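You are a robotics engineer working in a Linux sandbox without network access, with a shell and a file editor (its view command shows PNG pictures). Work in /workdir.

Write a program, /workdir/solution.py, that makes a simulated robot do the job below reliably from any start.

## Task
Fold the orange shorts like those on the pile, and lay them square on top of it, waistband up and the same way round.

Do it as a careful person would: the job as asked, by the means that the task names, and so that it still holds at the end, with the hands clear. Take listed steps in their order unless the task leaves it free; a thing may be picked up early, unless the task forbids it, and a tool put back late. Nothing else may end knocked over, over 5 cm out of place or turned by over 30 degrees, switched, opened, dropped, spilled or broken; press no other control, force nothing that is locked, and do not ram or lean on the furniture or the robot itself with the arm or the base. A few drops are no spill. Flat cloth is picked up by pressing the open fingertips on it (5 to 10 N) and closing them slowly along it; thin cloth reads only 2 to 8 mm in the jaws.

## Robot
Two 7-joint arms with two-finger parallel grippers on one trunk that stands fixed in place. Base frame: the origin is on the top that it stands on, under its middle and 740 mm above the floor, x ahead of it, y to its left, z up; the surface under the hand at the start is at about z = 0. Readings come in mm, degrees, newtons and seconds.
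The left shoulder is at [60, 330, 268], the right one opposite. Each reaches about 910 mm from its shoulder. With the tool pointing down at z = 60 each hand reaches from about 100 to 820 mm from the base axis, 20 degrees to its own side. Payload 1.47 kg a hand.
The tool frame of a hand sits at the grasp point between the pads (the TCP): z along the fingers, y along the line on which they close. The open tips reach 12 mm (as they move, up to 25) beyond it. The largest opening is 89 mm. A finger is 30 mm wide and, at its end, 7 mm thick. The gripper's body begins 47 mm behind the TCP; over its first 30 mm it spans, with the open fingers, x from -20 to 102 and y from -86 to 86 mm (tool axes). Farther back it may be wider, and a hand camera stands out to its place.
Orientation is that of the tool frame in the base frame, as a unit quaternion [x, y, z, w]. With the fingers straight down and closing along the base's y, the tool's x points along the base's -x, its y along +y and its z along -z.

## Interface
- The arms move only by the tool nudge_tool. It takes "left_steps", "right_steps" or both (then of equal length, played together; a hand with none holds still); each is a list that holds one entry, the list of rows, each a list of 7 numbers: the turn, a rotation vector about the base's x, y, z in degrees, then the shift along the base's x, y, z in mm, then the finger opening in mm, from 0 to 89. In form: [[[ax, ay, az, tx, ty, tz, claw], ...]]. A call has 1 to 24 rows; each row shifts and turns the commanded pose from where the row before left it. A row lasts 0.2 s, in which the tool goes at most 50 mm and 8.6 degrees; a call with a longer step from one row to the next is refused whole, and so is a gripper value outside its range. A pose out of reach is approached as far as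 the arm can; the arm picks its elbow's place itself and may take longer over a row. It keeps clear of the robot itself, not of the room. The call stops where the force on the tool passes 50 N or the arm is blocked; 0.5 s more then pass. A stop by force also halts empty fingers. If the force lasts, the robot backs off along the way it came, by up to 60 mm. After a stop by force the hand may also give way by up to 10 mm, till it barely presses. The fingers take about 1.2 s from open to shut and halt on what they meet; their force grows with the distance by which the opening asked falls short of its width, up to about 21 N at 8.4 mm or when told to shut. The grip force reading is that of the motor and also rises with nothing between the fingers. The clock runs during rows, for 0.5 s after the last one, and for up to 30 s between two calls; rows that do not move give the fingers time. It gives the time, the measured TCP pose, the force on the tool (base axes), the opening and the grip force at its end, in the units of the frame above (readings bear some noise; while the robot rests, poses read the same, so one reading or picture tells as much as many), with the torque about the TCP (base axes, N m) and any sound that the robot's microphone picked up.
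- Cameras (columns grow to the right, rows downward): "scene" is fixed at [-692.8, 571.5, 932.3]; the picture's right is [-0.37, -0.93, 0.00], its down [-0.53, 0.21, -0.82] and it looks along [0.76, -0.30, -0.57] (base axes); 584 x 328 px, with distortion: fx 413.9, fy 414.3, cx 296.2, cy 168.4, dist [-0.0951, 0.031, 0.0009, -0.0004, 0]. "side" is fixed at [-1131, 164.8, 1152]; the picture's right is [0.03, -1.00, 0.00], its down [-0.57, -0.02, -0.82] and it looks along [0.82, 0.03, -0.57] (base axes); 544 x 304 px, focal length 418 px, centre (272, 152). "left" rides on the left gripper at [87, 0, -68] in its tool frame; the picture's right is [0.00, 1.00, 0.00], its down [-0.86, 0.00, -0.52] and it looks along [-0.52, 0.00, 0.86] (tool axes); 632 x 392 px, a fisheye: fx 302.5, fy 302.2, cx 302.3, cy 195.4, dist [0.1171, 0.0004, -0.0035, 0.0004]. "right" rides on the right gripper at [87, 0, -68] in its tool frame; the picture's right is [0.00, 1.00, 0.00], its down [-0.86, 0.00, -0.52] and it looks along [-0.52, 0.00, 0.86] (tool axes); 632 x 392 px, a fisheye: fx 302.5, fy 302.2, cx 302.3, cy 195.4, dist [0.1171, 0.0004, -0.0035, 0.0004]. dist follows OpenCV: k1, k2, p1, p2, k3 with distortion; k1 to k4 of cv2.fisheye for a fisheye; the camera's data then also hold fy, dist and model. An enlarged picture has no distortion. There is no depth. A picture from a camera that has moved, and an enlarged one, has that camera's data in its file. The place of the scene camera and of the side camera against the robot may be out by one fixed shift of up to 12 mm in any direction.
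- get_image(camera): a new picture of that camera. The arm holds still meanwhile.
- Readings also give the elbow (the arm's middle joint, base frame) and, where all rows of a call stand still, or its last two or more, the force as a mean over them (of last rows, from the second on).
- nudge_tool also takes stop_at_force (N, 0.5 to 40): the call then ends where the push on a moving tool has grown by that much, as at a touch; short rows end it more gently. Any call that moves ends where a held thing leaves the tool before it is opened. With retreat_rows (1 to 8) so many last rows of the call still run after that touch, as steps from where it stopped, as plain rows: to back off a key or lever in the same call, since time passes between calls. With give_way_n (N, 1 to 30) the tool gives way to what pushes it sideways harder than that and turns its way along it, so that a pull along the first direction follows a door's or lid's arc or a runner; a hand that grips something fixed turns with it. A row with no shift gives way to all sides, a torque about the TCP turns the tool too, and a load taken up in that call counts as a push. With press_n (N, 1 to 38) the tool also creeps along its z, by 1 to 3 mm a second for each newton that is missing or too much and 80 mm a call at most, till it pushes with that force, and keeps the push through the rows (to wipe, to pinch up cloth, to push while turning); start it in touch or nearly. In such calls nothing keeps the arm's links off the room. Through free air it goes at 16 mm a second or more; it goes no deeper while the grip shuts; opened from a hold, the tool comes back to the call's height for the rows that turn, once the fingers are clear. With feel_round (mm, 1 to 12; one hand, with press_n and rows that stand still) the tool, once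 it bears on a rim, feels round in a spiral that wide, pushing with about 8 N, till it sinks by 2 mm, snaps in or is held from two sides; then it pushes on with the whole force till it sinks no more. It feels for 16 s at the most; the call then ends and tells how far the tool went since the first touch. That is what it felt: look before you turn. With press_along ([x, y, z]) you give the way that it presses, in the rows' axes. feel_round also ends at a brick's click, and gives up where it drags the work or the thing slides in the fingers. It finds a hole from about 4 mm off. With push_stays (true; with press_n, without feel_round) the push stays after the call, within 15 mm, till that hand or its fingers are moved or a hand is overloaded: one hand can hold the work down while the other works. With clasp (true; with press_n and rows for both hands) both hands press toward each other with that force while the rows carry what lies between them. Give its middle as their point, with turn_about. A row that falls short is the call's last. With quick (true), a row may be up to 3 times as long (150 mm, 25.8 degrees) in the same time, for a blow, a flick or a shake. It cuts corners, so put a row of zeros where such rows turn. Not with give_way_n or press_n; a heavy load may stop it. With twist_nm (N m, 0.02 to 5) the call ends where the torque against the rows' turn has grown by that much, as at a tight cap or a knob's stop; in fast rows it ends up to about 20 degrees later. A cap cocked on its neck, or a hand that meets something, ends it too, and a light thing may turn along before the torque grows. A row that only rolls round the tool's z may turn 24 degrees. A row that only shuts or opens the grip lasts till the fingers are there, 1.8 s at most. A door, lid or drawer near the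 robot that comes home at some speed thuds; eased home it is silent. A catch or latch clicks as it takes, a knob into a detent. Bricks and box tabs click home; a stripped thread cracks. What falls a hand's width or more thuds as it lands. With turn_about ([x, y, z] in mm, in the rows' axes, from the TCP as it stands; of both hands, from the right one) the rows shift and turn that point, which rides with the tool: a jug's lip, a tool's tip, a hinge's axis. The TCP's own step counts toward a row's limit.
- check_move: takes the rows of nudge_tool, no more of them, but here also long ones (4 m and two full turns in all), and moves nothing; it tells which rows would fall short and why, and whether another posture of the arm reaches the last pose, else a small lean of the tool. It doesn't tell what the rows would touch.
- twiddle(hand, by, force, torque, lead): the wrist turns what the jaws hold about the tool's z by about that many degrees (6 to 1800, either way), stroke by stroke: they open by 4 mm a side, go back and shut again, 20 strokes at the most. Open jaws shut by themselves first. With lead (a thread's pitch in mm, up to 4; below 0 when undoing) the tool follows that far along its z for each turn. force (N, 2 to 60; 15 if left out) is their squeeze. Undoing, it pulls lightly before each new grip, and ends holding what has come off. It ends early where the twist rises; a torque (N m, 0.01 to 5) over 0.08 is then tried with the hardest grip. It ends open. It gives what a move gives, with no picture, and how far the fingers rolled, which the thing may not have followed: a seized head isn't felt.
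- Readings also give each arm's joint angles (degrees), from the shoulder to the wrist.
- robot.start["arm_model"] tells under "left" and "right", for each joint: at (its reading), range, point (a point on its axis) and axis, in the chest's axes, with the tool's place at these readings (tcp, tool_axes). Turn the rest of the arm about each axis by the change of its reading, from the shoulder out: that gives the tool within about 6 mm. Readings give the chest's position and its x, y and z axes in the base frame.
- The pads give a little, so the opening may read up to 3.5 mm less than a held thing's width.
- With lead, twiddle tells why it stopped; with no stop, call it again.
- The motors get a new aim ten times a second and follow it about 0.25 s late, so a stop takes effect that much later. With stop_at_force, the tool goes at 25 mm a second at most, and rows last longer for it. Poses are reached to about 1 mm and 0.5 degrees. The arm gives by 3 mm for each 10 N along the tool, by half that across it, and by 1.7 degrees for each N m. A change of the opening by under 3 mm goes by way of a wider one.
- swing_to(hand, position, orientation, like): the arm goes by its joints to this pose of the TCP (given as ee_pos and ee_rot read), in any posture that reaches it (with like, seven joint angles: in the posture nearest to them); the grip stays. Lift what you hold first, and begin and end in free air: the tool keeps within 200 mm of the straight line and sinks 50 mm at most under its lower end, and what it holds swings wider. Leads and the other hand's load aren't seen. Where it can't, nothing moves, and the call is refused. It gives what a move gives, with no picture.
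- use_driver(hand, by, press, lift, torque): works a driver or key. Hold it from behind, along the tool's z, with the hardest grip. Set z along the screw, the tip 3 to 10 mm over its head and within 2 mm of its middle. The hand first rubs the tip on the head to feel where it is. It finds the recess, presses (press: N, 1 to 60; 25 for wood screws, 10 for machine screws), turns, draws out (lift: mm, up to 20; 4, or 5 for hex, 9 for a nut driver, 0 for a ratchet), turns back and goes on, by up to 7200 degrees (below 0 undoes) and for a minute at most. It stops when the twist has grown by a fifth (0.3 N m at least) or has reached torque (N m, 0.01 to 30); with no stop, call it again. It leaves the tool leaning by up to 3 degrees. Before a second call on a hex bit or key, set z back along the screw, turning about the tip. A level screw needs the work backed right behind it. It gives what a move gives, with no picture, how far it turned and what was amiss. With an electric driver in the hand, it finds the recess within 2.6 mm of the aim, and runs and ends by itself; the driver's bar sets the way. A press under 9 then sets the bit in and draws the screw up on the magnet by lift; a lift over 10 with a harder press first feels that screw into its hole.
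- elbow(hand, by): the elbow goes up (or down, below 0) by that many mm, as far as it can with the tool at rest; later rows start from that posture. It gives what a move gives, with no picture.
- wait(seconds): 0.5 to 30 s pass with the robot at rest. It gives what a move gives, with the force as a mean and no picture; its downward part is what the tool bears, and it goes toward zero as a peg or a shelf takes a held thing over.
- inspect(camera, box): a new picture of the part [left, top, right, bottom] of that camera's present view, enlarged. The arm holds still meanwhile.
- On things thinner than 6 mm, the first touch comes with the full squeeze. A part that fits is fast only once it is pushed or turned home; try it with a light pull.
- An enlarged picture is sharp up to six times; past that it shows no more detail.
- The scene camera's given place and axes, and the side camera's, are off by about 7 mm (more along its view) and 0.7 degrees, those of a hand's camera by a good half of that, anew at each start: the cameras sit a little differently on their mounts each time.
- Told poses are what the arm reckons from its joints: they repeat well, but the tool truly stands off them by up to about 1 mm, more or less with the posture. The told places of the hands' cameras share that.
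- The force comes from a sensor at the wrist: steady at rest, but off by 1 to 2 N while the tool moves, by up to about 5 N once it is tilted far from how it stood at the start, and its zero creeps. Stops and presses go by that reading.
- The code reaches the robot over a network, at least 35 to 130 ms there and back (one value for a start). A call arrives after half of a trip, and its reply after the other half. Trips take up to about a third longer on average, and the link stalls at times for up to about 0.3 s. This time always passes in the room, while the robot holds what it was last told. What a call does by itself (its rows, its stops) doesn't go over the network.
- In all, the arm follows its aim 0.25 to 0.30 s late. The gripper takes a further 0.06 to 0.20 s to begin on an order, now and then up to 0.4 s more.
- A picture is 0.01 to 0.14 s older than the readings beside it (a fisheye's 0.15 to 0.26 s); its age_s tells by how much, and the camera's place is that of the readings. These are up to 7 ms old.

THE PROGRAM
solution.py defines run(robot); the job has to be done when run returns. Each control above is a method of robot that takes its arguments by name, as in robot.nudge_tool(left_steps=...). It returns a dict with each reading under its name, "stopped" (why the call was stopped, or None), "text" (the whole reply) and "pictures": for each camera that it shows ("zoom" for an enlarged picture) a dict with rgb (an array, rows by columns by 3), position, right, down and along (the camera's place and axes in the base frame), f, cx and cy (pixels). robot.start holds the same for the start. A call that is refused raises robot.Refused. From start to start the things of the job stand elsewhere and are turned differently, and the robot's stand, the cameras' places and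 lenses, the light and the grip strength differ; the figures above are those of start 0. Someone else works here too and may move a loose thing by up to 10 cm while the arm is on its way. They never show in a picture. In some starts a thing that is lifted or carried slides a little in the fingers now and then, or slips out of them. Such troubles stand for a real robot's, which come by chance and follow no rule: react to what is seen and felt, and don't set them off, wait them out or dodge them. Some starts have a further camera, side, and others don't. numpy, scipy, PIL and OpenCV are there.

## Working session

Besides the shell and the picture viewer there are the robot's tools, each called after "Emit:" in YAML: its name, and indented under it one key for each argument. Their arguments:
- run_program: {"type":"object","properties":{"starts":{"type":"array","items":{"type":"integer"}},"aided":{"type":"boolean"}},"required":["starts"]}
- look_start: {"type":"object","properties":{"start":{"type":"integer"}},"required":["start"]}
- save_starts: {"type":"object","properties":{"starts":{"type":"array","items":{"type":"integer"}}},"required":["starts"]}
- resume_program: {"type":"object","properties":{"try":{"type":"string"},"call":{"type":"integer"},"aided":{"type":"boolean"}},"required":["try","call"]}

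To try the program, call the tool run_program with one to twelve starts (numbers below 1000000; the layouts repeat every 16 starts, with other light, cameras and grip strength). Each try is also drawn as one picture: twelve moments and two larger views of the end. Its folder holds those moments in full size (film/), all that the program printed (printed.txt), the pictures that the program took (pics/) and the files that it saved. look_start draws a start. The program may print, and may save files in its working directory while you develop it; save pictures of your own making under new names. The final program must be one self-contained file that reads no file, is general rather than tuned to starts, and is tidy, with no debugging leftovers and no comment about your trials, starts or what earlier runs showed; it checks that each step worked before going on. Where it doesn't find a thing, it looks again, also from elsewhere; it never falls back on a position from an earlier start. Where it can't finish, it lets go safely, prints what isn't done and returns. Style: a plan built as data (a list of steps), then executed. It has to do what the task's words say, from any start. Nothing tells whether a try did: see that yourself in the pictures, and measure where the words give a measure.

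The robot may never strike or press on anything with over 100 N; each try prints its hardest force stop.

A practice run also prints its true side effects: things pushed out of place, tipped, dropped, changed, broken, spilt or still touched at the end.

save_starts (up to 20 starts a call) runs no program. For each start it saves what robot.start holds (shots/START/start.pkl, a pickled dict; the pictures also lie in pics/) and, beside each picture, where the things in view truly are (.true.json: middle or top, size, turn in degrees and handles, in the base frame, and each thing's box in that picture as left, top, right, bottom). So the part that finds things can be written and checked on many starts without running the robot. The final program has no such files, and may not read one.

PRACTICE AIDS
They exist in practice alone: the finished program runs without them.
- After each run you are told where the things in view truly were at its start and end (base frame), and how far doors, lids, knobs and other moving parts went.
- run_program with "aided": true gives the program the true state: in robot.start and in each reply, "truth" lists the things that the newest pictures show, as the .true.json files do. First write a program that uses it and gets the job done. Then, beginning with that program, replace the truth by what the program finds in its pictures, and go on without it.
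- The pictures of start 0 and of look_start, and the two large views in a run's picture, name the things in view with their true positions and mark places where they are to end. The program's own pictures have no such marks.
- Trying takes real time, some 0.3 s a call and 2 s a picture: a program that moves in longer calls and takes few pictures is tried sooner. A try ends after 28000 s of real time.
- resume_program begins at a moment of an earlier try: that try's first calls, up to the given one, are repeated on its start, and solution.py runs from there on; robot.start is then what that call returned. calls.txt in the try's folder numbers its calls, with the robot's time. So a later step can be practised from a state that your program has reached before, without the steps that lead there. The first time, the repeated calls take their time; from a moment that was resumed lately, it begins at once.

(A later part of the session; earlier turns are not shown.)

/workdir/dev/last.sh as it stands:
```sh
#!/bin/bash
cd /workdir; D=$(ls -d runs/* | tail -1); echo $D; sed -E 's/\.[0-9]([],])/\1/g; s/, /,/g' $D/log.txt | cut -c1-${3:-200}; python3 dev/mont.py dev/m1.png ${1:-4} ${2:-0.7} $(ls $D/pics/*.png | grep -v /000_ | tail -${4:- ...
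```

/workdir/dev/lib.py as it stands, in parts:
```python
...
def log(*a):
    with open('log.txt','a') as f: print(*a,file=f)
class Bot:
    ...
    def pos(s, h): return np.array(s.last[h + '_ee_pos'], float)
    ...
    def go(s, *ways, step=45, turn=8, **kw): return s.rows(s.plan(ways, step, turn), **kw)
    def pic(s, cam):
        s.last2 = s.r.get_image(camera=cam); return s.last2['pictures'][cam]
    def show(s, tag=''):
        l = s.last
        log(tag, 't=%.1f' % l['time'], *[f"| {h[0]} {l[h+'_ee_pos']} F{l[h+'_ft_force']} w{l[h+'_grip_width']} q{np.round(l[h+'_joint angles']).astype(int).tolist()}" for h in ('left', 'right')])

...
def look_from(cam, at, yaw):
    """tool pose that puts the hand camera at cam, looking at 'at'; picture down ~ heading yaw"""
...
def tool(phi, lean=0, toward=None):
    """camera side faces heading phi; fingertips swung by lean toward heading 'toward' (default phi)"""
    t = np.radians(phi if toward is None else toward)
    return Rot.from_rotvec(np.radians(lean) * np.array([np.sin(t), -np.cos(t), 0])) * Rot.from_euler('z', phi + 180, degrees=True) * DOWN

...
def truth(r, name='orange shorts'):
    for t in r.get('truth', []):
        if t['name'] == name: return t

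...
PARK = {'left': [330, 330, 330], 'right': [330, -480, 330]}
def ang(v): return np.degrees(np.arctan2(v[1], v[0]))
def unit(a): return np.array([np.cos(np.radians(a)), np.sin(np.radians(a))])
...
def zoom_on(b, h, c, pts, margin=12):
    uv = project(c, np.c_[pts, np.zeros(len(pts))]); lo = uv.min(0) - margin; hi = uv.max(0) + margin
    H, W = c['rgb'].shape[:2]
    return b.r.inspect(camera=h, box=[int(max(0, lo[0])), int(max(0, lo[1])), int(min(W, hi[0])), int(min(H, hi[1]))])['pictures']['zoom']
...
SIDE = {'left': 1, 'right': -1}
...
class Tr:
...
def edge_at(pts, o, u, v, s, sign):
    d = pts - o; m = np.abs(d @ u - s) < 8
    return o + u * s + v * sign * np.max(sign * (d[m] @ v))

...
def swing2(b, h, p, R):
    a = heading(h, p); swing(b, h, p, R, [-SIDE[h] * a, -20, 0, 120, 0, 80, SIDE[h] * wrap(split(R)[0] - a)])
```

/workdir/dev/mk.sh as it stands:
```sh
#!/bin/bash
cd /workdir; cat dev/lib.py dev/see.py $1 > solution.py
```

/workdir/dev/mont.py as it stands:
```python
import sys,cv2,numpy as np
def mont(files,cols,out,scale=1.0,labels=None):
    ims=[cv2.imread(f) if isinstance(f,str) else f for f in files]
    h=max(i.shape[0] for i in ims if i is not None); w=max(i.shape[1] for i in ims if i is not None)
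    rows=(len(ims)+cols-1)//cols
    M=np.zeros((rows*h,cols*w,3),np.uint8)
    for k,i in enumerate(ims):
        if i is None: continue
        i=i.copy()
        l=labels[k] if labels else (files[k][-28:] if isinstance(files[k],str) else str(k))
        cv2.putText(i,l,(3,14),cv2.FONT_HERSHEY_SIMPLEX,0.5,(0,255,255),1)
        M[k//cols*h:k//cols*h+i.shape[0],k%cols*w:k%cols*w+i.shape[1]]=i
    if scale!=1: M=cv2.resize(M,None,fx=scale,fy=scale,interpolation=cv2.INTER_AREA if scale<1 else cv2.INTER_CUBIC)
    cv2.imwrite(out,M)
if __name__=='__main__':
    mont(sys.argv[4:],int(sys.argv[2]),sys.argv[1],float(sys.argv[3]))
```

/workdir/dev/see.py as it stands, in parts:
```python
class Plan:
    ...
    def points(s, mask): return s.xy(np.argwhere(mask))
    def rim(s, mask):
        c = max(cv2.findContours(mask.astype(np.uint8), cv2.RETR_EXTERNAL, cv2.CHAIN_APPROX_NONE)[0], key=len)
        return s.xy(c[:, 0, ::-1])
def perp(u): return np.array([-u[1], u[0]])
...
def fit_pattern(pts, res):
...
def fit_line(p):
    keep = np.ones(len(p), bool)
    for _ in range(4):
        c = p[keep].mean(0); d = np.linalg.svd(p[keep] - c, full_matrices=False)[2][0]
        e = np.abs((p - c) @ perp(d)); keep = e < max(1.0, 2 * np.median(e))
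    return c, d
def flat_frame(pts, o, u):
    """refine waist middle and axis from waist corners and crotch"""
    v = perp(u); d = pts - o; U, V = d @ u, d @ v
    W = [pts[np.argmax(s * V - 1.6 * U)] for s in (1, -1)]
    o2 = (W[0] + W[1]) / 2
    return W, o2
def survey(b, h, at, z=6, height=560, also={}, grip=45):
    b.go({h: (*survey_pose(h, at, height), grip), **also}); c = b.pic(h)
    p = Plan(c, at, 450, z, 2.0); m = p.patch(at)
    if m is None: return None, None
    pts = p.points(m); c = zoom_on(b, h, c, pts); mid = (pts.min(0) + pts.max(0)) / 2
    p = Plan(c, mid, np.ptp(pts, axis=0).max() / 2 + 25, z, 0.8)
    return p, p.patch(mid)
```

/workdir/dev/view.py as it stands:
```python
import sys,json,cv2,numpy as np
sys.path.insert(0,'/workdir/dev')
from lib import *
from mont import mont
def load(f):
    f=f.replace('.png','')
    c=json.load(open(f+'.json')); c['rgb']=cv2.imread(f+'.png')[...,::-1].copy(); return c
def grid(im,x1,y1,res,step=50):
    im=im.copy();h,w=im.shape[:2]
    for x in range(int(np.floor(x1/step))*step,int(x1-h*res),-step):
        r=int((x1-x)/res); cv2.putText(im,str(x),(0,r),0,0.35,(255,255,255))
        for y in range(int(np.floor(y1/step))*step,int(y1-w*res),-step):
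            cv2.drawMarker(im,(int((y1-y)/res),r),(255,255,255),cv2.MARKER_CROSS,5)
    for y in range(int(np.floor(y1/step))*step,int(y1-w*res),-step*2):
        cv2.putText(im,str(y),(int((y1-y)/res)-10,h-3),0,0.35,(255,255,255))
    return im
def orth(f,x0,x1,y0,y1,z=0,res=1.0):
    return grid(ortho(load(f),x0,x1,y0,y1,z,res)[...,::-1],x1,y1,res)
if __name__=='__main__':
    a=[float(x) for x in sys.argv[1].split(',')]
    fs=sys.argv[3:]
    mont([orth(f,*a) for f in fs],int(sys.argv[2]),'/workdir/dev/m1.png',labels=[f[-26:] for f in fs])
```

View /workdir/dev/m1.png

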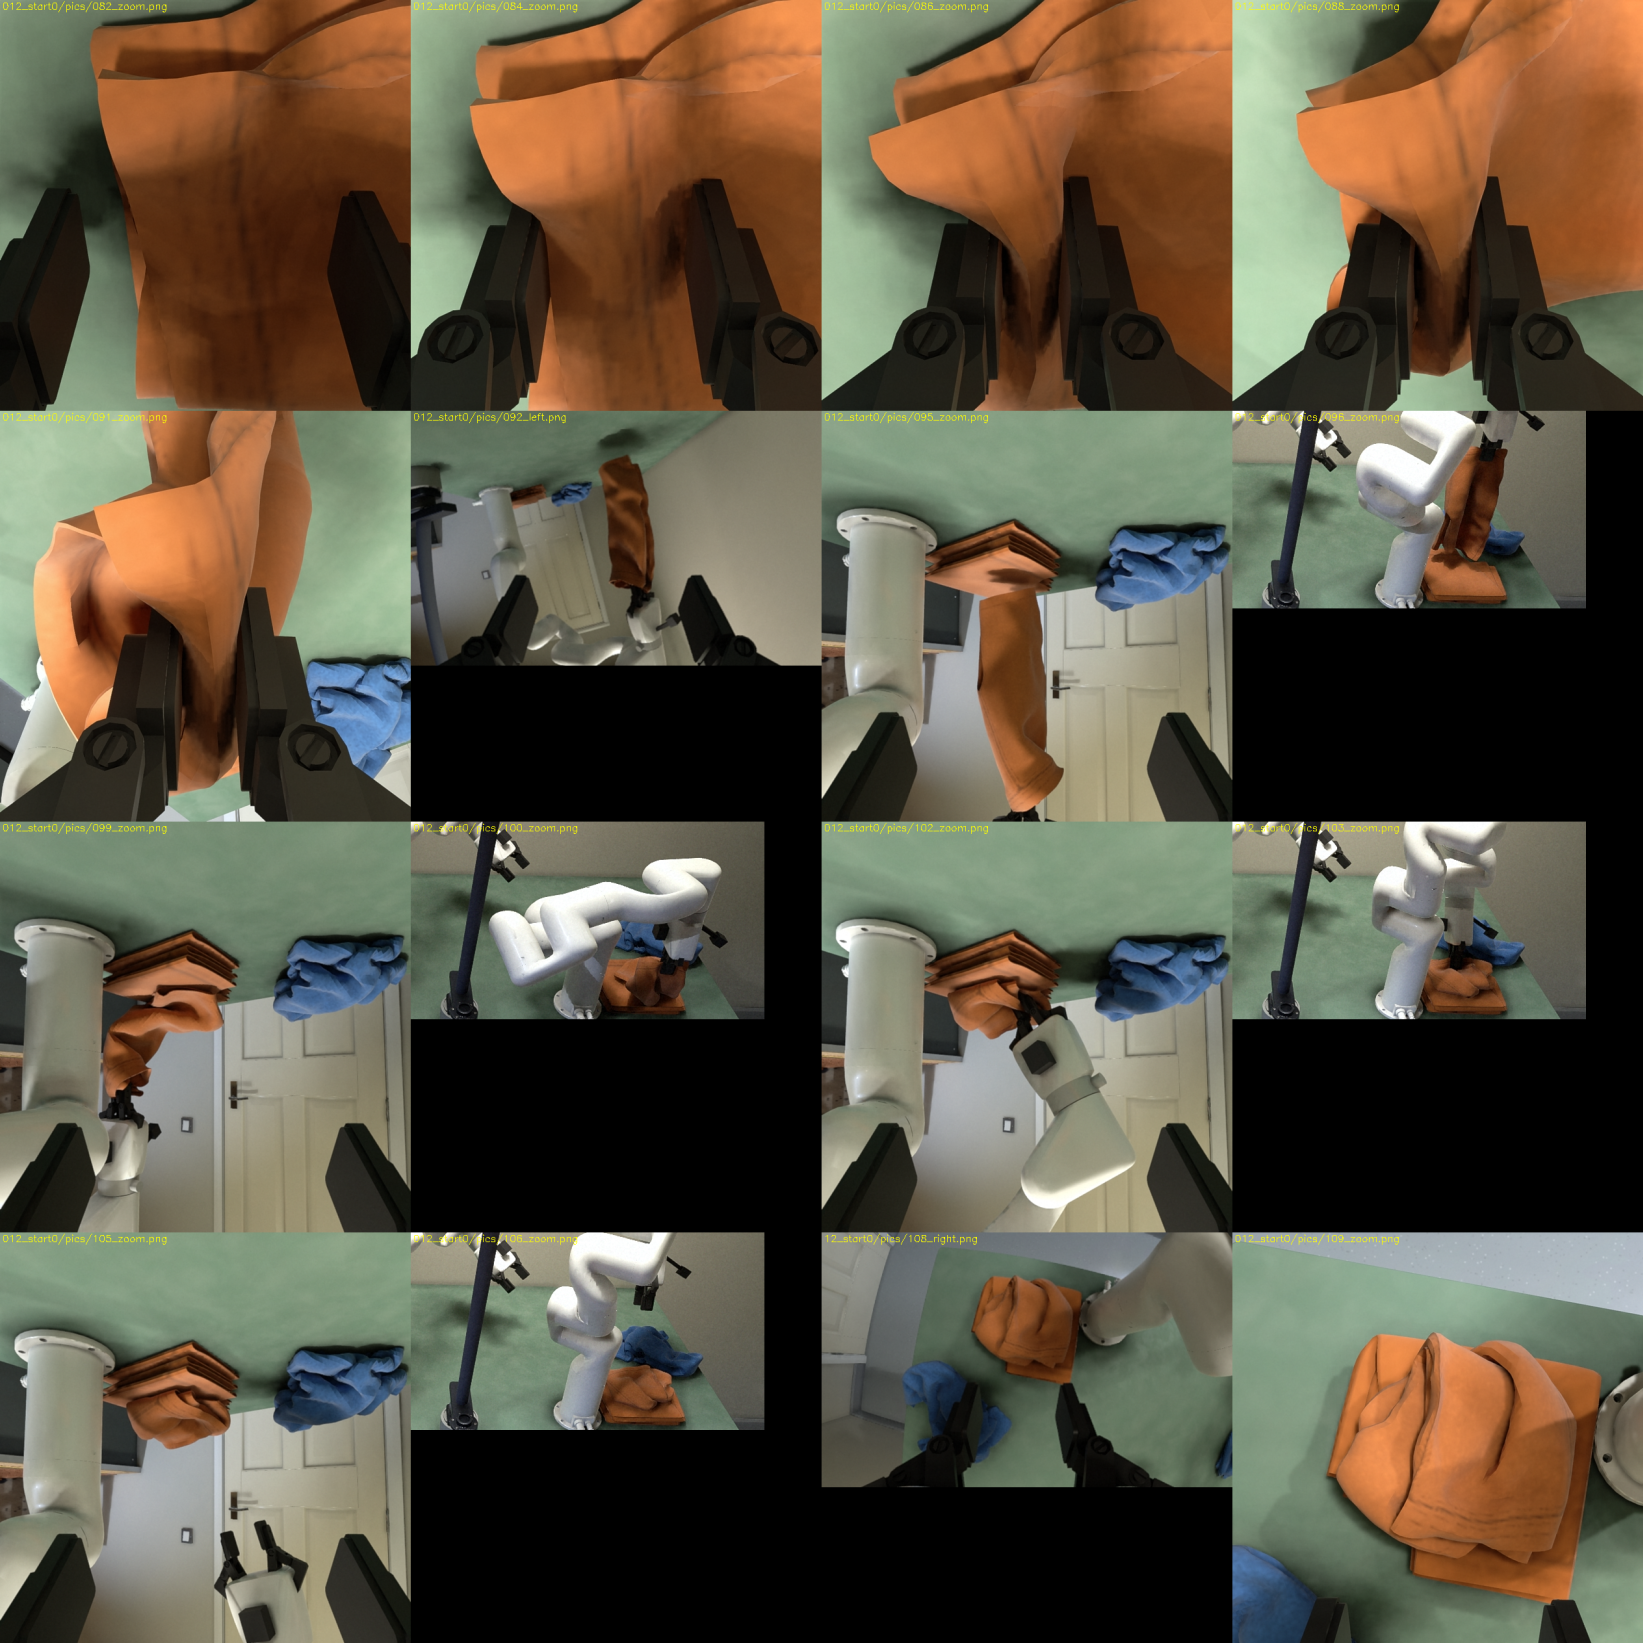

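```bash
cd /workdir; python3 - <<E
import sys; sys.path.insert(0,'dev')
from view import *
a=orth('runs/011_start0/pics/066_right',-80,560,-780,-140,20,0.9)
b=orth('runs/004_start1/pics/015_right',-80,760,-780,420,10,1.3)
mont([a,b],2,'dev/m1.png')
E
```

```text
(no output)
```

View /workdir/dev/m1.png

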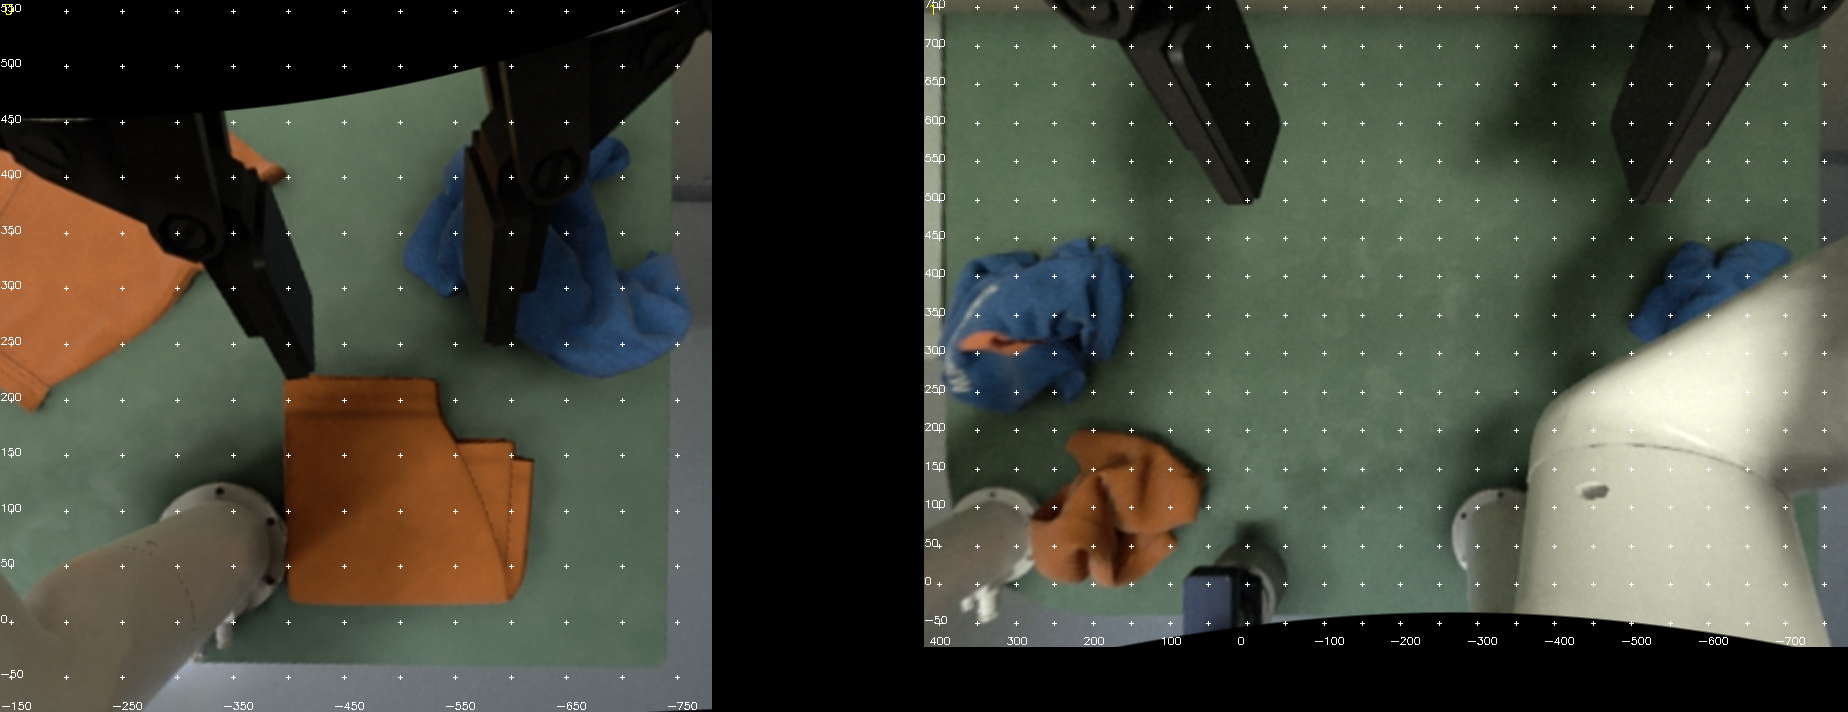

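```bash
cd /workdir; cat >> dev/see.py <<'E'

TIP = 25.
def tip_pose(p, z, R): return np.r_[np.asarray(p)[:2], z] - R.apply([0, 0, TIP])
def tilted(phi, *leans):
    """leans: (degrees, direction xy) pairs, summed"""
    t = sum(a * np.asarray(d, float) for a, d in leans) + np.zeros(2)
    return tool(phi, np.linalg.norm(t), ang(t))
def gather(b, grips, depth, spare=14, high=120, force=7, z=5):
    """grips: hand -> (edge point, inward direction, R)"""
    w = depth + spare
    def at(h, z):
        e, d, R = grips[h]; drop = abs(R.apply([0, 1, 0])[2]) * w / 2 + abs(R.apply([1, 0, 0])[2]) * 12
        return tip_pose(e + d * (depth - w / 2), z + drop, R), R, w
    b.go({h: at(h, high) for h in grips}, {**{h: at(h, z) for h in grips}, 'step': 35}); b.show('down')
    n = int(np.ceil(w / 8))
    rows = {h: [[0] * 6 + [w]] * 2 + [[0, 0, 0, *(grips[h][1] * (w - 4) / 2 / n), 0, w - (w - 4) * (i + 1) / n] for i in range(n)] + [[0] * 7] for h in grips}
    b.rows(rows, press_n=force, press_along=[0, 0, -1]); b.show('gathered')
def own(b, h): b.r.inspect(camera=h, box=[172, 110, 432, 370])
def waist_lay(b, W, v, u0, o, th):
    gather(b, {h: (W[h] - v * 18 * SIDE[h], u0, tilted(ang(v), (5, u0))) for h in SIDE}, 22)
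    u = unit(th); hw = (np.linalg.norm(W['left'] - W['right']) - 36) / 2; v = perp(u)
    def lay(s, z, lean, g=None):
        R = tool(th + 90, lean, th); return {h: (tip_pose(o + u * s + v * hw * SIDE[h], z, R), R, g) for h in SIDE}
    b.go({h: ([*(b.pos(h)[:2] * .6 + .4 * lay(180, 390, 10)[h][0][:2]), 330],) for h in SIDE}, lay(180, 390, 10), step=40); b.show()
    rows = [[0, 0, 0, *(u * d), z, 0] for d, z in ((50, 30), (-100, -60), (100, 60), (-100, -60), (100, 60), (-100, -60), (50, 30), (0, 0), (0, 0))]
    b.rows({h: rows for h in SIDE}, quick=True); b.show('shaken')
    b.go(lay(350, 350, 20), lay(360, 290, 20), lay(190, 125, 20), lay(70, 25, 15), lay(22, 8, 15), step=35); b.show()
    b.go(lay(22, 8, 15, 30), lay(5, 50, 15, 30), lay(20, 180, 10, 30))
def flip(b, P, Q, phi, side_lean, rise=.42, z=12, lean=30):
    d = {h: (Q[h] - P[h]) / np.linalg.norm(Q[h] - P[h]) for h in P}
    def at(a, g=None, dz=0, ds=0):
        f = (1 - np.cos(np.radians(a))) / 2; out = {}
        for h in P:
            R = tilted(phi[h], (5 - (5 + lean) * f, d[h]), *side_lean.get(h, ()))
            out[h] = (tip_pose(P[h] + (Q[h] - P[h]) * f + d[h] * ds, z + dz + np.sin(np.radians(a)) * np.linalg.norm(Q[h] - P[h]) * rise, R), R, g)
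        return out
    b.go(*[at(a) for a in (30, 60, 90, 120, 150, 180)], step=35); b.show('flipped')
    for h in P: own(b, h)
    b.go(at(180, 30, 5), at(180, 30, 25, 35), at(180, 30, 150, 35))
def half_frame(p, m, o, u, side):
    """side: +1 if the cloth lies to the left of the centre fold"""
    pts = p.points(m); rim = p.rim(m); d = rim - o
    c, u2 = fit_line(rim[(d @ u > 10) & (d @ u < 170) & (side * d @ perp(u) < 40)]); u2 *= np.sign(u2 @ u); v2 = perp(u2) * side
    d = pts - c; k = np.abs(d @ v2 - 65) < 35; o2 = c + u2 * np.percentile(d[k] @ u2, .3)
    return o2, u2, v2, pts
E
cat > dev/e5.py <<'E'
def run(robot):
    b = Bot(robot); T=Tr(b)
    p,m=survey(b,'right',[400,-150]); pts=p.points(m); o,u,q=fit_pattern(pts,p.res); v=perp(u); T('flat')
    W,_=flat_frame(pts,o,u); log('W',W)
    waist_lay(b,dict(zip(SIDE,W)),v,u,np.array([215.,-45]),0)
    p,m=survey(b,'right',[380,-45],also={'left':(PARK['left'],tool(90))}); pts=p.points(m); o,u,q=fit_pattern(pts,p.res); v=perp(u); log('fit',o,ang(u),q); T('flat')
    S=(('left',65),('right',265)); D=26
    E={h:edge_at(pts,o,u,v,s,1) for h,s in S}; Q={h:edge_at(pts,o,u,v,s,-1)+v*D for h,s in S}
    phi={'left':ang(u)+180,'right':ang(u)}
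    phi={'left':ang(u),'right':ang(u)}
    gather(b,{h:(E[h],-v,tilted(phi[h],(5,-v))) for h in SIDE},D); own(b,'left'); own(b,'right')
    flip(b,{h:E[h]-v*D for h in SIDE},Q,phi,{})
    p,m=survey(b,'right',o+u*160-v*90,10,480,{'left':(PARK['left'],tool(90))}); T('folded')
    o,u,v,pts=half_frame(p,m,o,u,-1); L=((pts-o)@u).max(); log('half',o,ang(u),L,((pts-o)@v).max())
    k=np.abs((pts-o)@u-15)<5; wid=((pts[k]-o)@v).max(); D=30
    E={'left':o+v*20,'right':o+v*(wid-18)}; phi={'left':ang(-v),'right':ang(v)}; sl={'left':[(10,v)],'right':[(10,-v)]}
    gather(b,{h:(E[h],u,tilted(phi[h],(5,u),*sl[h])) for h in SIDE},D); own(b,'left'); own(b,'right')
    flip(b,{h:E[h]+u*D for h in SIDE},{h:E[h]+u*(405-D) for h in SIDE},phi,sl,z=22,lean=15)
    p,m=survey(b,'right',o+u*310+v*90,20,450,{'left':(PARK['left'],tool(90))}); T('packet'); pts=p.points(m); d=pts-o
    log('packet',(d@u).min(),(d@u).max(),(d@v).min(),(d@v).max())
E
dev/mk.sh dev/e5.py; python3 -c "import solution"
```

```text
(no output)
```

Emit:
resume_program:
  try: "runs/010_start0"
  call: 43
  aided: true

```text
start 0: the program ran to its end; ended at 168 s after 34 calls; force stops 0; side effects: none; picture: runs/013_start0/film.png
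truly, at the start (base frame, mm): orange shorts middle [103.0, 160.0, 27.0], its own corners (two of the hem, then the upper outer ends) [[103.0, 207.0, 2.0], [101.0, 107.0, 1.0], [94.0, 103.0, 32.0], [47.0, 115.0, 2.0]], the middle of its top edge [113.0, 78.0, 28.0], 27% lying open; blue plug middle [499.0, 581.0, 7.0], turned -90.0 degrees; blue t-shirt middle [340.0, 260.0, 29.0], its own corners (two of the hem, then the upper outer ends) [[442.0, 212.0, 2.0], [343.0, 324.0, 1.0], [343.0, 303.0, 20.0], [376.0, 181.0, 1.0]], the middle of its top edge [272.0, 283.0, 5.0], 21% lying open
truly, at the end (base frame, mm): orange shorts middle [506.0, -120.0, 12.0], its own corners (two of the hem, then the upper outer ends) [[533.0, -253.0, 33.0], [550.0, -246.0, 11.0], [610.0, -111.0, 15.0], [630.0, -89.0, 7.0]], the middle of its top edge [567.0, 7.0, 24.0], 32% lying open; blue t-shirt middle [340.0, 260.0, 29.0], its own corners (two of the hem, then the upper outer ends) [[442.0, 212.0, 2.0], [343.0, 324.0, 1.0], [343.0, 303.0, 20.0], [376.0, 181.0, 1.0]], the middle of its top edge [272.0, 283.0, 5.0], 21% lying open; blue plug middle [499.0, 581.0, 7.0], turned -90.0 degrees
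```

```bash
cd /workdir; cat runs/013_start0/printed.txt | tail -5; dev/last.sh 4 0.65 220 14
```

```text
runs/013_start0
### flat sim 106.8 real 5 [[636,-45,12],[414,-389,13],[187,-152,11],[335,62,15]] [261,-44,3] 0.94
W [array([333. , 59]),array([ 185. ,-148])]
down t=110.5 | l [325,43,31] F[-0,0,0] w36.0 q[44,7,3,150,-4,19,107] | r [196,-134,31] F[-0,0,0] w35.7 q[50,-18,9,175,-5,23,8]
gathered t=113.3 | l [338,34,28] F[-1,0,6] w2.1 q[44,9,2,147,-4,19,107] | r [211,-141,27] F[0,-0,7] w2.1 q[46,-17,8,175,-8,21,6]
 t=116.7 | l [389,65,411] F[0,-0,-0] w2.1 q[34,-16,7,105,-4,83,131] | r [389,-155,411] F[0,1,-0] w2.1 q[51,-26,-14,113,-13,85,-52]
shaken t=119.9 | l [390,65,411] F[0,0,-0] w2.1 q[37,-15,5,105,-5,83,132] | r [389,-155,411] F[-0,0,-0] w2.1 q[51,-26,-14,113,-13,85,-52]
 t=124.8 | l [229,64,32] F[0,0,-0] w2.1 q[8,-9,55,165,-24,14,176] | r [230,-154,31] F[0,0,0] w2.1 q[42,-20,3,180,-44,14,-3]
fit [224.02381984 -41.72300571] 0.40095924627411644 0.9658295626326533
### flat sim 128.8 real 119 [[535,172,13],[550,-239,13],[228,-175,11],[224,84,12]] [226,-45,2] 0.96
down t=132.9 | l [287,107,32] F[0,0,-0] w39.9 q[66,-5,-23,163,4,18,39] | r [486,169,31] F[-0,0,0] w39.9 q[55,54,-8,69,3,61,49]
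gathered t=135.9 | l [289,88,27] F[1,1,5] w3.3 q[68,-1,-22,160,10,17,37] | r [486,152,26] F[-2,0,7] w3.6 q[55,51,-8,75,3,58,48]
flipped t=140.4 | l [288,-179,32] F[0,-1,2] w2.7 q[74,57,-8,64,-4,89,70] | r [490,-235,29] F[-1,1,2] w2.7 q[20,19,-18,132,56,44,-44]
NOTE ['left hand out of reach,approached as far as the arm can: row 5 (row 5: the arm is stretched; short by 42.0 mm and 0.0 degrees)']
### folded sim 147.0 real 238 [[532,-249,39],[548,-248,11],[227,-175,7],[226,-169,21]] [225,-51,9] 0.49
half [226.0065896  -48.30321189] -2.5051901325848007 323.9663156611895 204.7146779160658
down t=154.2 | l [231,-63,33] F[-0,0,0] w44.1 q[70,10,-3,147,1,12,154] | r [227,-160,33] F[0,0,0] w44.4 q[72,-28,-53,180,-60,18,171]
gathered t=157.2 | l [250,-66,33] F[-0,-0,7] w4.5 q[67,12,-2,145,3,12,149] | r [247,-160,30] F[-1,1,6] w3.6 q[75,-23,-57,177,-57,14,166]
flipped t=161.6 | l [606,-78,41] F[0,-2,0] w3.9 q[34,69,-7,40,23,81,113] | r [602,-176,44] F[0,2,1] w3.3 q[150,-59,-122,89,-35,69,125]
NOTE ['left hand out of reach,approached as far as the arm can: row 2 (row 2: the arm is stretched; short by 30.0 mm and 0.0 degrees)']
### packet sim 167.8 real 355 [[533,-253,33],[550,-246,11],[610,-111,15],[630,-89,7]] [567,7,24] 0.32
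packet 196.96921977800892 397.65729722750604 -68.8293521288439 199.68883169786224
```

View /workdir/dev/m1.png

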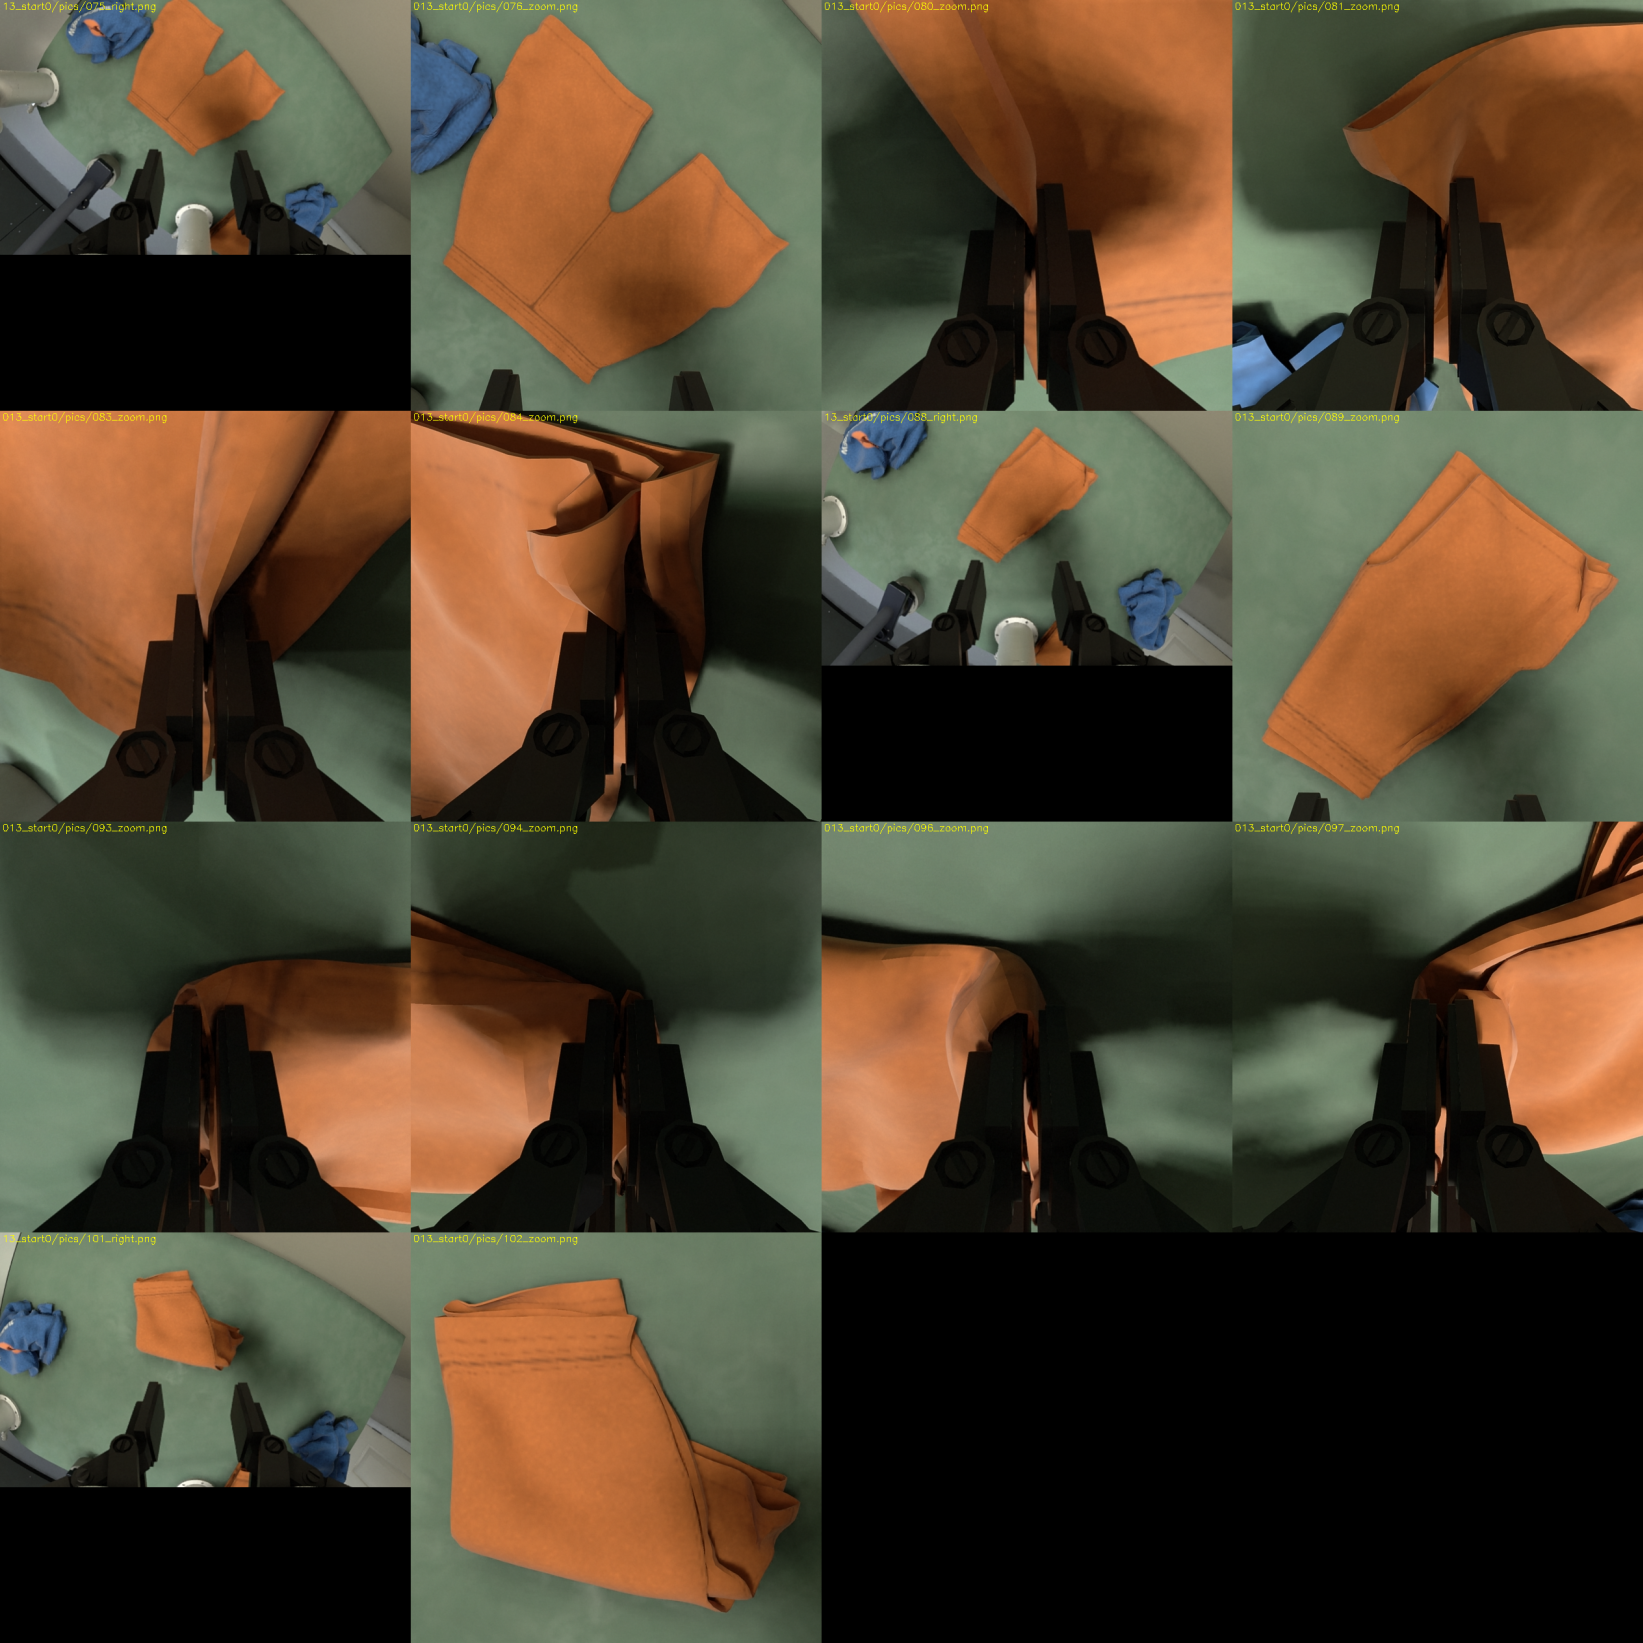

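```bash
cd /workdir; tail -3 runs/013_start0/calls.txt; cat > dev/e6.py <<'E'
def run(robot):
    b = Bot(robot); T=Tr(b)
    p,m=survey(b,'right',[520,-120],20,450); pts=p.points(m); rim=p.rim(m)
    k=(rim[:,0]<pts[:,0].min()+35)&(rim[:,1]<-30)&(rim[:,1]>-190); c,v=fit_line(rim[k]); v*=-np.sign(v[1]); u=perp(v)
    near=pts[(pts-c)@u<30]; lo,hi=((near-c)@v).min(),((near-c)@v).max(); G=(hi-lo)/2; e=c+v*(lo+G); log('fold',e,ang(u),G)
    D=36
    swing2(b,'right',[*e,200],tool(ang(v)))
    gather(b,{'right':(e,u,tilted(ang(v),(20,u)))},D,spare=20); own(b,'right')
    R=tool(ang(v),20,ang(u))
    b.go({'right':(tip_pose(e+u*20,70,R),R)},step=25); own(b,'right'); b.show()
    b.go({'right':([*(e+u*20),270],tool(ang(v)))},step=30); b.show()
    swing2(b,'left',[300,130,200],tool(110,65,-60)); b.pic('left'); robot.inspect(camera='left',box=[170,40,470,340]); robot.inspect(camera='side',box=[250,40,400,190]); T('hang')
    P0=np.array([218.,-402]); U=unit(181); V=perp(U); H=45
    def at(s,z,lean=0,gr=None):
        R=tool(ang(V),lean,ang(-U)); return {'right':(tip_pose(P0+U*s+V*G,H+z,R),R,gr)}
    b.go({'right':([330,-400,270],tool(-90))},{**at(-35,190),'left':([400,-190,200],tool(55,55,-125),89)},step=30); b.show()
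    def shots(tag):
        b.show(tag); robot.inspect(camera='left',box=[170,50,430,310]); robot.inspect(camera='side',box=[400,110,520,230])
    shots('hang')
    b.go(at(-35,145),at(50,95,15),step=25); shots('mid')
    b.go(at(110,50,25),at(155,16,30),step=25); shots('down'); own(b,'right')
    b.go(at(155,16,30,36),at(190,45,30),at(190,160,20)); shots('free')
    swing2(b,'right',*look_from([190,-510,430],[190,-510,0],10)); c=b.pic('right'); T('end'); zoom_on(b,'right',c,np.array([[-40,-660],[260,-660],[-40,-370],[260,-370]])); log(truth(b.last2))
E
dev/mk.sh dev/e6.py; python3 -c "import solution"
```

```text
75 167.8 s nudge_tool
76 167.9 s get_image
77 168.0 s inspect
```

Emit:
resume_program:
  try: "runs/013_start0"
  call: 77
  aided: true

```text
start 0: the program crashed; ended at 180 s after 11 calls; force stops 0; side effects: crew shorts is still touched; picture: runs/014_start0/film.png
truly, at the start (base frame, mm): orange shorts middle [103.0, 160.0, 27.0], its own corners (two of the hem, then the upper outer ends) [[103.0, 207.0, 2.0], [101.0, 107.0, 1.0], [94.0, 103.0, 32.0], [47.0, 115.0, 2.0]], the middle of its top edge [113.0, 78.0, 28.0], 27% lying open; blue plug middle [499.0, 581.0, 7.0], turned -90.0 degrees; blue t-shirt middle [340.0, 260.0, 29.0], its own corners (two of the hem, then the upper outer ends) [[442.0, 212.0, 2.0], [343.0, 324.0, 1.0], [343.0, 303.0, 20.0], [376.0, 181.0, 1.0]], the middle of its top edge [272.0, 283.0, 5.0], 21% lying open
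truly, at the end (base frame, mm): orange shorts middle [443.0, -136.0, 186.0], its own corners (two of the hem, then the upper outer ends) [[453.0, -253.0, 152.0], [419.0, -237.0, 135.0], [479.0, -155.0, 98.0], [468.0, -139.0, 65.0]], the middle of its top edge [444.0, -38.0, 95.0], 12% lying open; blue t-shirt middle [340.0, 260.0, 29.0], its own corners (two of the hem, then the upper outer ends) [[442.0, 212.0, 2.0], [343.0, 324.0, 1.0], [343.0, 303.0, 20.0], [376.0, 181.0, 1.0]], the middle of its top edge [272.0, 283.0, 5.0], 21% lying open; blue plug middle [499.0, 581.0, 7.0], turned -90.0 degrees
Traceback (most recent call last):
  File "solution.py", line 345, in run
    swing2(b,'left',[300,130,200],tool(110,65,-60)); b.pic('left'); robot.inspect(camera='left',box=[170,40,470,340]); robot.inspect(camera='side',box=[250,40,400,190]); T('hang')
    ~~~~~~^^^^^^^^^^^^^^^^^^^^^^^^^^^^^^^^^^^^^^^^^
  File "solution.py", line 231, in swing2
    a = heading(h, p); swing(b, h, p, R, [-SIDE[h] * a, -20, 0, 120, 0, 80, SIDE[h] * wrap(split(R)[0] - a)])
                       ~~~~~^^^^^^^^^^^^^^^^^^^^^^^^^^^^^^^^^^^^^^^^^^^^^^^^^^^^^^^^^^^^^^^^^^^^^^^^^^^^^^^^^
  File "solution.py", line 121, in swing
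    b.last = b.r.swing_to(**a)
             ~~~~~~~~~~~~^^^^^
Refused: it found no way there; nothing moved
```

```bash
cd /workdir; cat runs/014_start0/printed.txt | tail -5; dev/last.sh 4 0.65 300 16
```

```text
           ~~~~~~~~~~~~^^
Refused: it found no way there; nothing moved
runs/014_start0
fold [ 429.28391933 -148.99797155] 5.6431977819477 108.21918677607124
down t=173.7 | l [329,330,330] F[-0,0,-0] w30.0 q[22,-43,-15,135,-10,88,102] | r [428,-148,38] F[0,0,-0] w56.1 q[2,8,18,150,-66,8,168]
gathered t=176.7 | l [329,330,330] F[-0,0,0] w30.0 q[22,-43,-15,135,-10,88,102] | r [455,-144,31] F[-2,0,8] w9.3 q[3,13,16,144,-69,8,169]
 t=178.0 | l [329,330,330] F[-0,0,-0] w30.0 q[22,-43,-15,135,-10,88,102] | r [439,-149,90] F[0,0,-0] w7.5 q[-2,-3,27,153,-26,12,134]
 t=180.1 | l [329,330,330] F[-0,0,0] w30.0 q[22,-43,-15,135,-10,88,102] | r [448,-146,269] F[0,0,-1] w7.5 q[4,-10,20,120,3,69,107]
```

View /workdir/dev/m1.png

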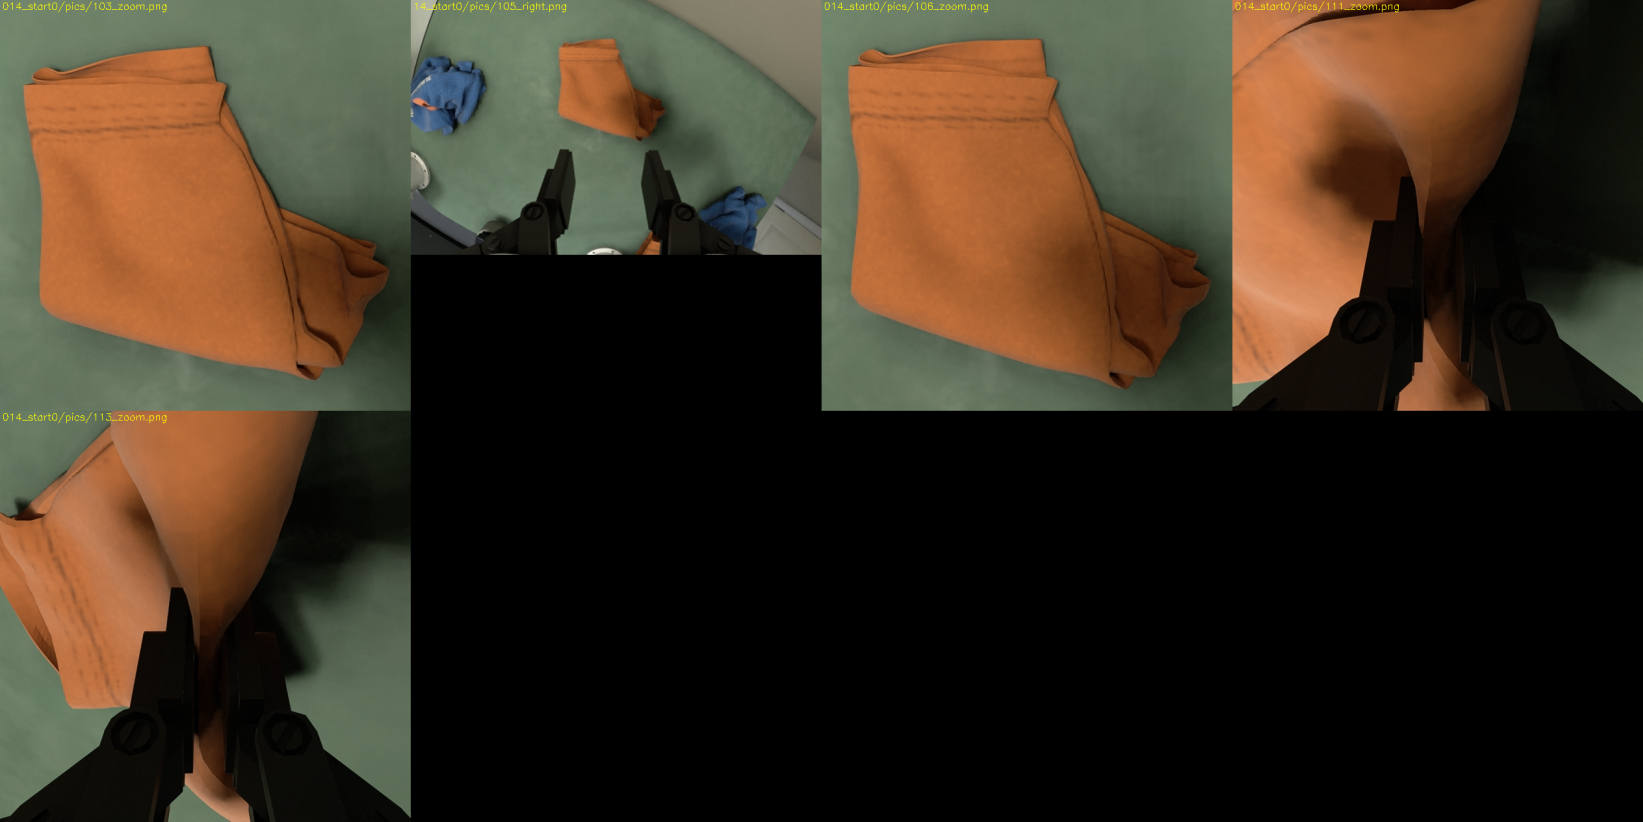

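```bash
cd /workdir; tail -3 runs/014_start0/calls.txt; python3 - <<'E'
s=open('dev/e6.py').read()
a=s.index("    p,m=survey"); b=s.index("    P0=")
s=s[:a]+"    G=108\n"+s[b:]
open('dev/e7.py','w').write(s)
E
dev/mk.sh dev/e7.py; python3 -c "import solution"
```

```text
85 178.0 s nudge_tool
86 178.1 s inspect
87 180.1 s nudge_tool
```

Emit:
resume_program:
  try: "runs/014_start0"
  call: 87
  aided: true

```text
start 0: the program ran to its end; ended at 198 s after 17 calls; force stops 0; side effects: none; picture: runs/015_start0/film.png
truly, at the start (base frame, mm): orange shorts middle [103.0, 160.0, 27.0], its own corners (two of the hem, then the upper outer ends) [[103.0, 207.0, 2.0], [101.0, 107.0, 1.0], [94.0, 103.0, 32.0], [47.0, 115.0, 2.0]], the middle of its top edge [113.0, 78.0, 28.0], 27% lying open; blue plug middle [499.0, 581.0, 7.0], turned -90.0 degrees; blue t-shirt middle [340.0, 260.0, 29.0], its own corners (two of the hem, then the upper outer ends) [[442.0, 212.0, 2.0], [343.0, 324.0, 1.0], [343.0, 303.0, 20.0], [376.0, 181.0, 1.0]], the middle of its top edge [272.0, 283.0, 5.0], 21% lying open
truly, at the end (base frame, mm): orange shorts middle [122.0, -504.0, 58.0], its own corners (two of the hem, then the upper outer ends) [[146.0, -630.0, 51.0], [153.0, -591.0, 50.0], [215.0, -533.0, 59.0], [244.0, -516.0, 46.0]], the middle of its top edge [218.0, -408.0, 69.0], 30% lying open; folded orange shorts middle [121.0, -509.0, 38.0], turned -89.0 degrees; folded orange shorts middle [113.0, -520.0, 22.0], turned -88.0 degrees; folded orange shorts middle [117.0, -513.0, 7.0], turned -90.0 degrees; blue t-shirt middle [326.0, -627.0, 28.0], its own corners (two of the hem, then the upper outer ends) [[348.0, -545.0, 2.0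], [425.0, -710.0, 9.0], [302.0, -684.0, 1.0], [309.0, -600.0, 1.0]], the middle of its top edge [306.0, -692.0, 3.0], 20% lying open
```

```bash
cd /workdir; cat runs/015_start0/printed.txt | tail -5; dev/last.sh 4 0.65 300 11
```

```text
runs/015_start0
 t=187.9 | l [398,-188,199] F[0,0,0] w88.8 q[45,28,-5,97,65,68,62] | r [254,-509,260] F[-0,0,-1] w7.5 q[-18,-46,-19,147,-14,78,61]
hang t=187.9 | l [398,-188,199] F[0,0,0] w88.8 q[45,28,-5,97,65,68,62] | r [254,-509,260] F[-0,0,-1] w7.5 q[-18,-46,-19,147,-14,78,61]
mid t=190.2 | l [398,-188,199] F[0,0,0] w88.8 q[45,28,-5,97,65,68,62] | r [163,-511,163] F[0,0,-0] w7.5 q[-39,-75,-38,173,-26,70,43]
down t=192.4 | l [398,-188,199] F[-0,0,0] w88.8 q[45,28,-5,97,65,68,62] | r [52,-513,82] F[1,0,1] w7.5 q[-66,-76,-80,172,-47,72,7]
free t=194.4 | l [399,-188,199] F[0,0,0] w88.8 q[45,28,-5,97,65,68,62] | r [22,-512,228] F[-0,0,-0] w35.7 q[-59,-80,-44,157,-24,92,16]
### end sim 197.7 real 157 [[146,-630,51],[153,-591,50],[215,-533,59],[244,-516,46]] [218,-408,69] 0.3
{'name': 'orange shorts','centre': [122,-504,58],'corners': [[62,-429,52],[62,-623,57],[244,-516,46],[223,-408,62]],'top_z': 85,'own_corners': [[146,-630,51],[153,-591,50],[215,-533,59],[244,-516,46]],'lies_open': 0,'neck': [218,-408,69]}
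```

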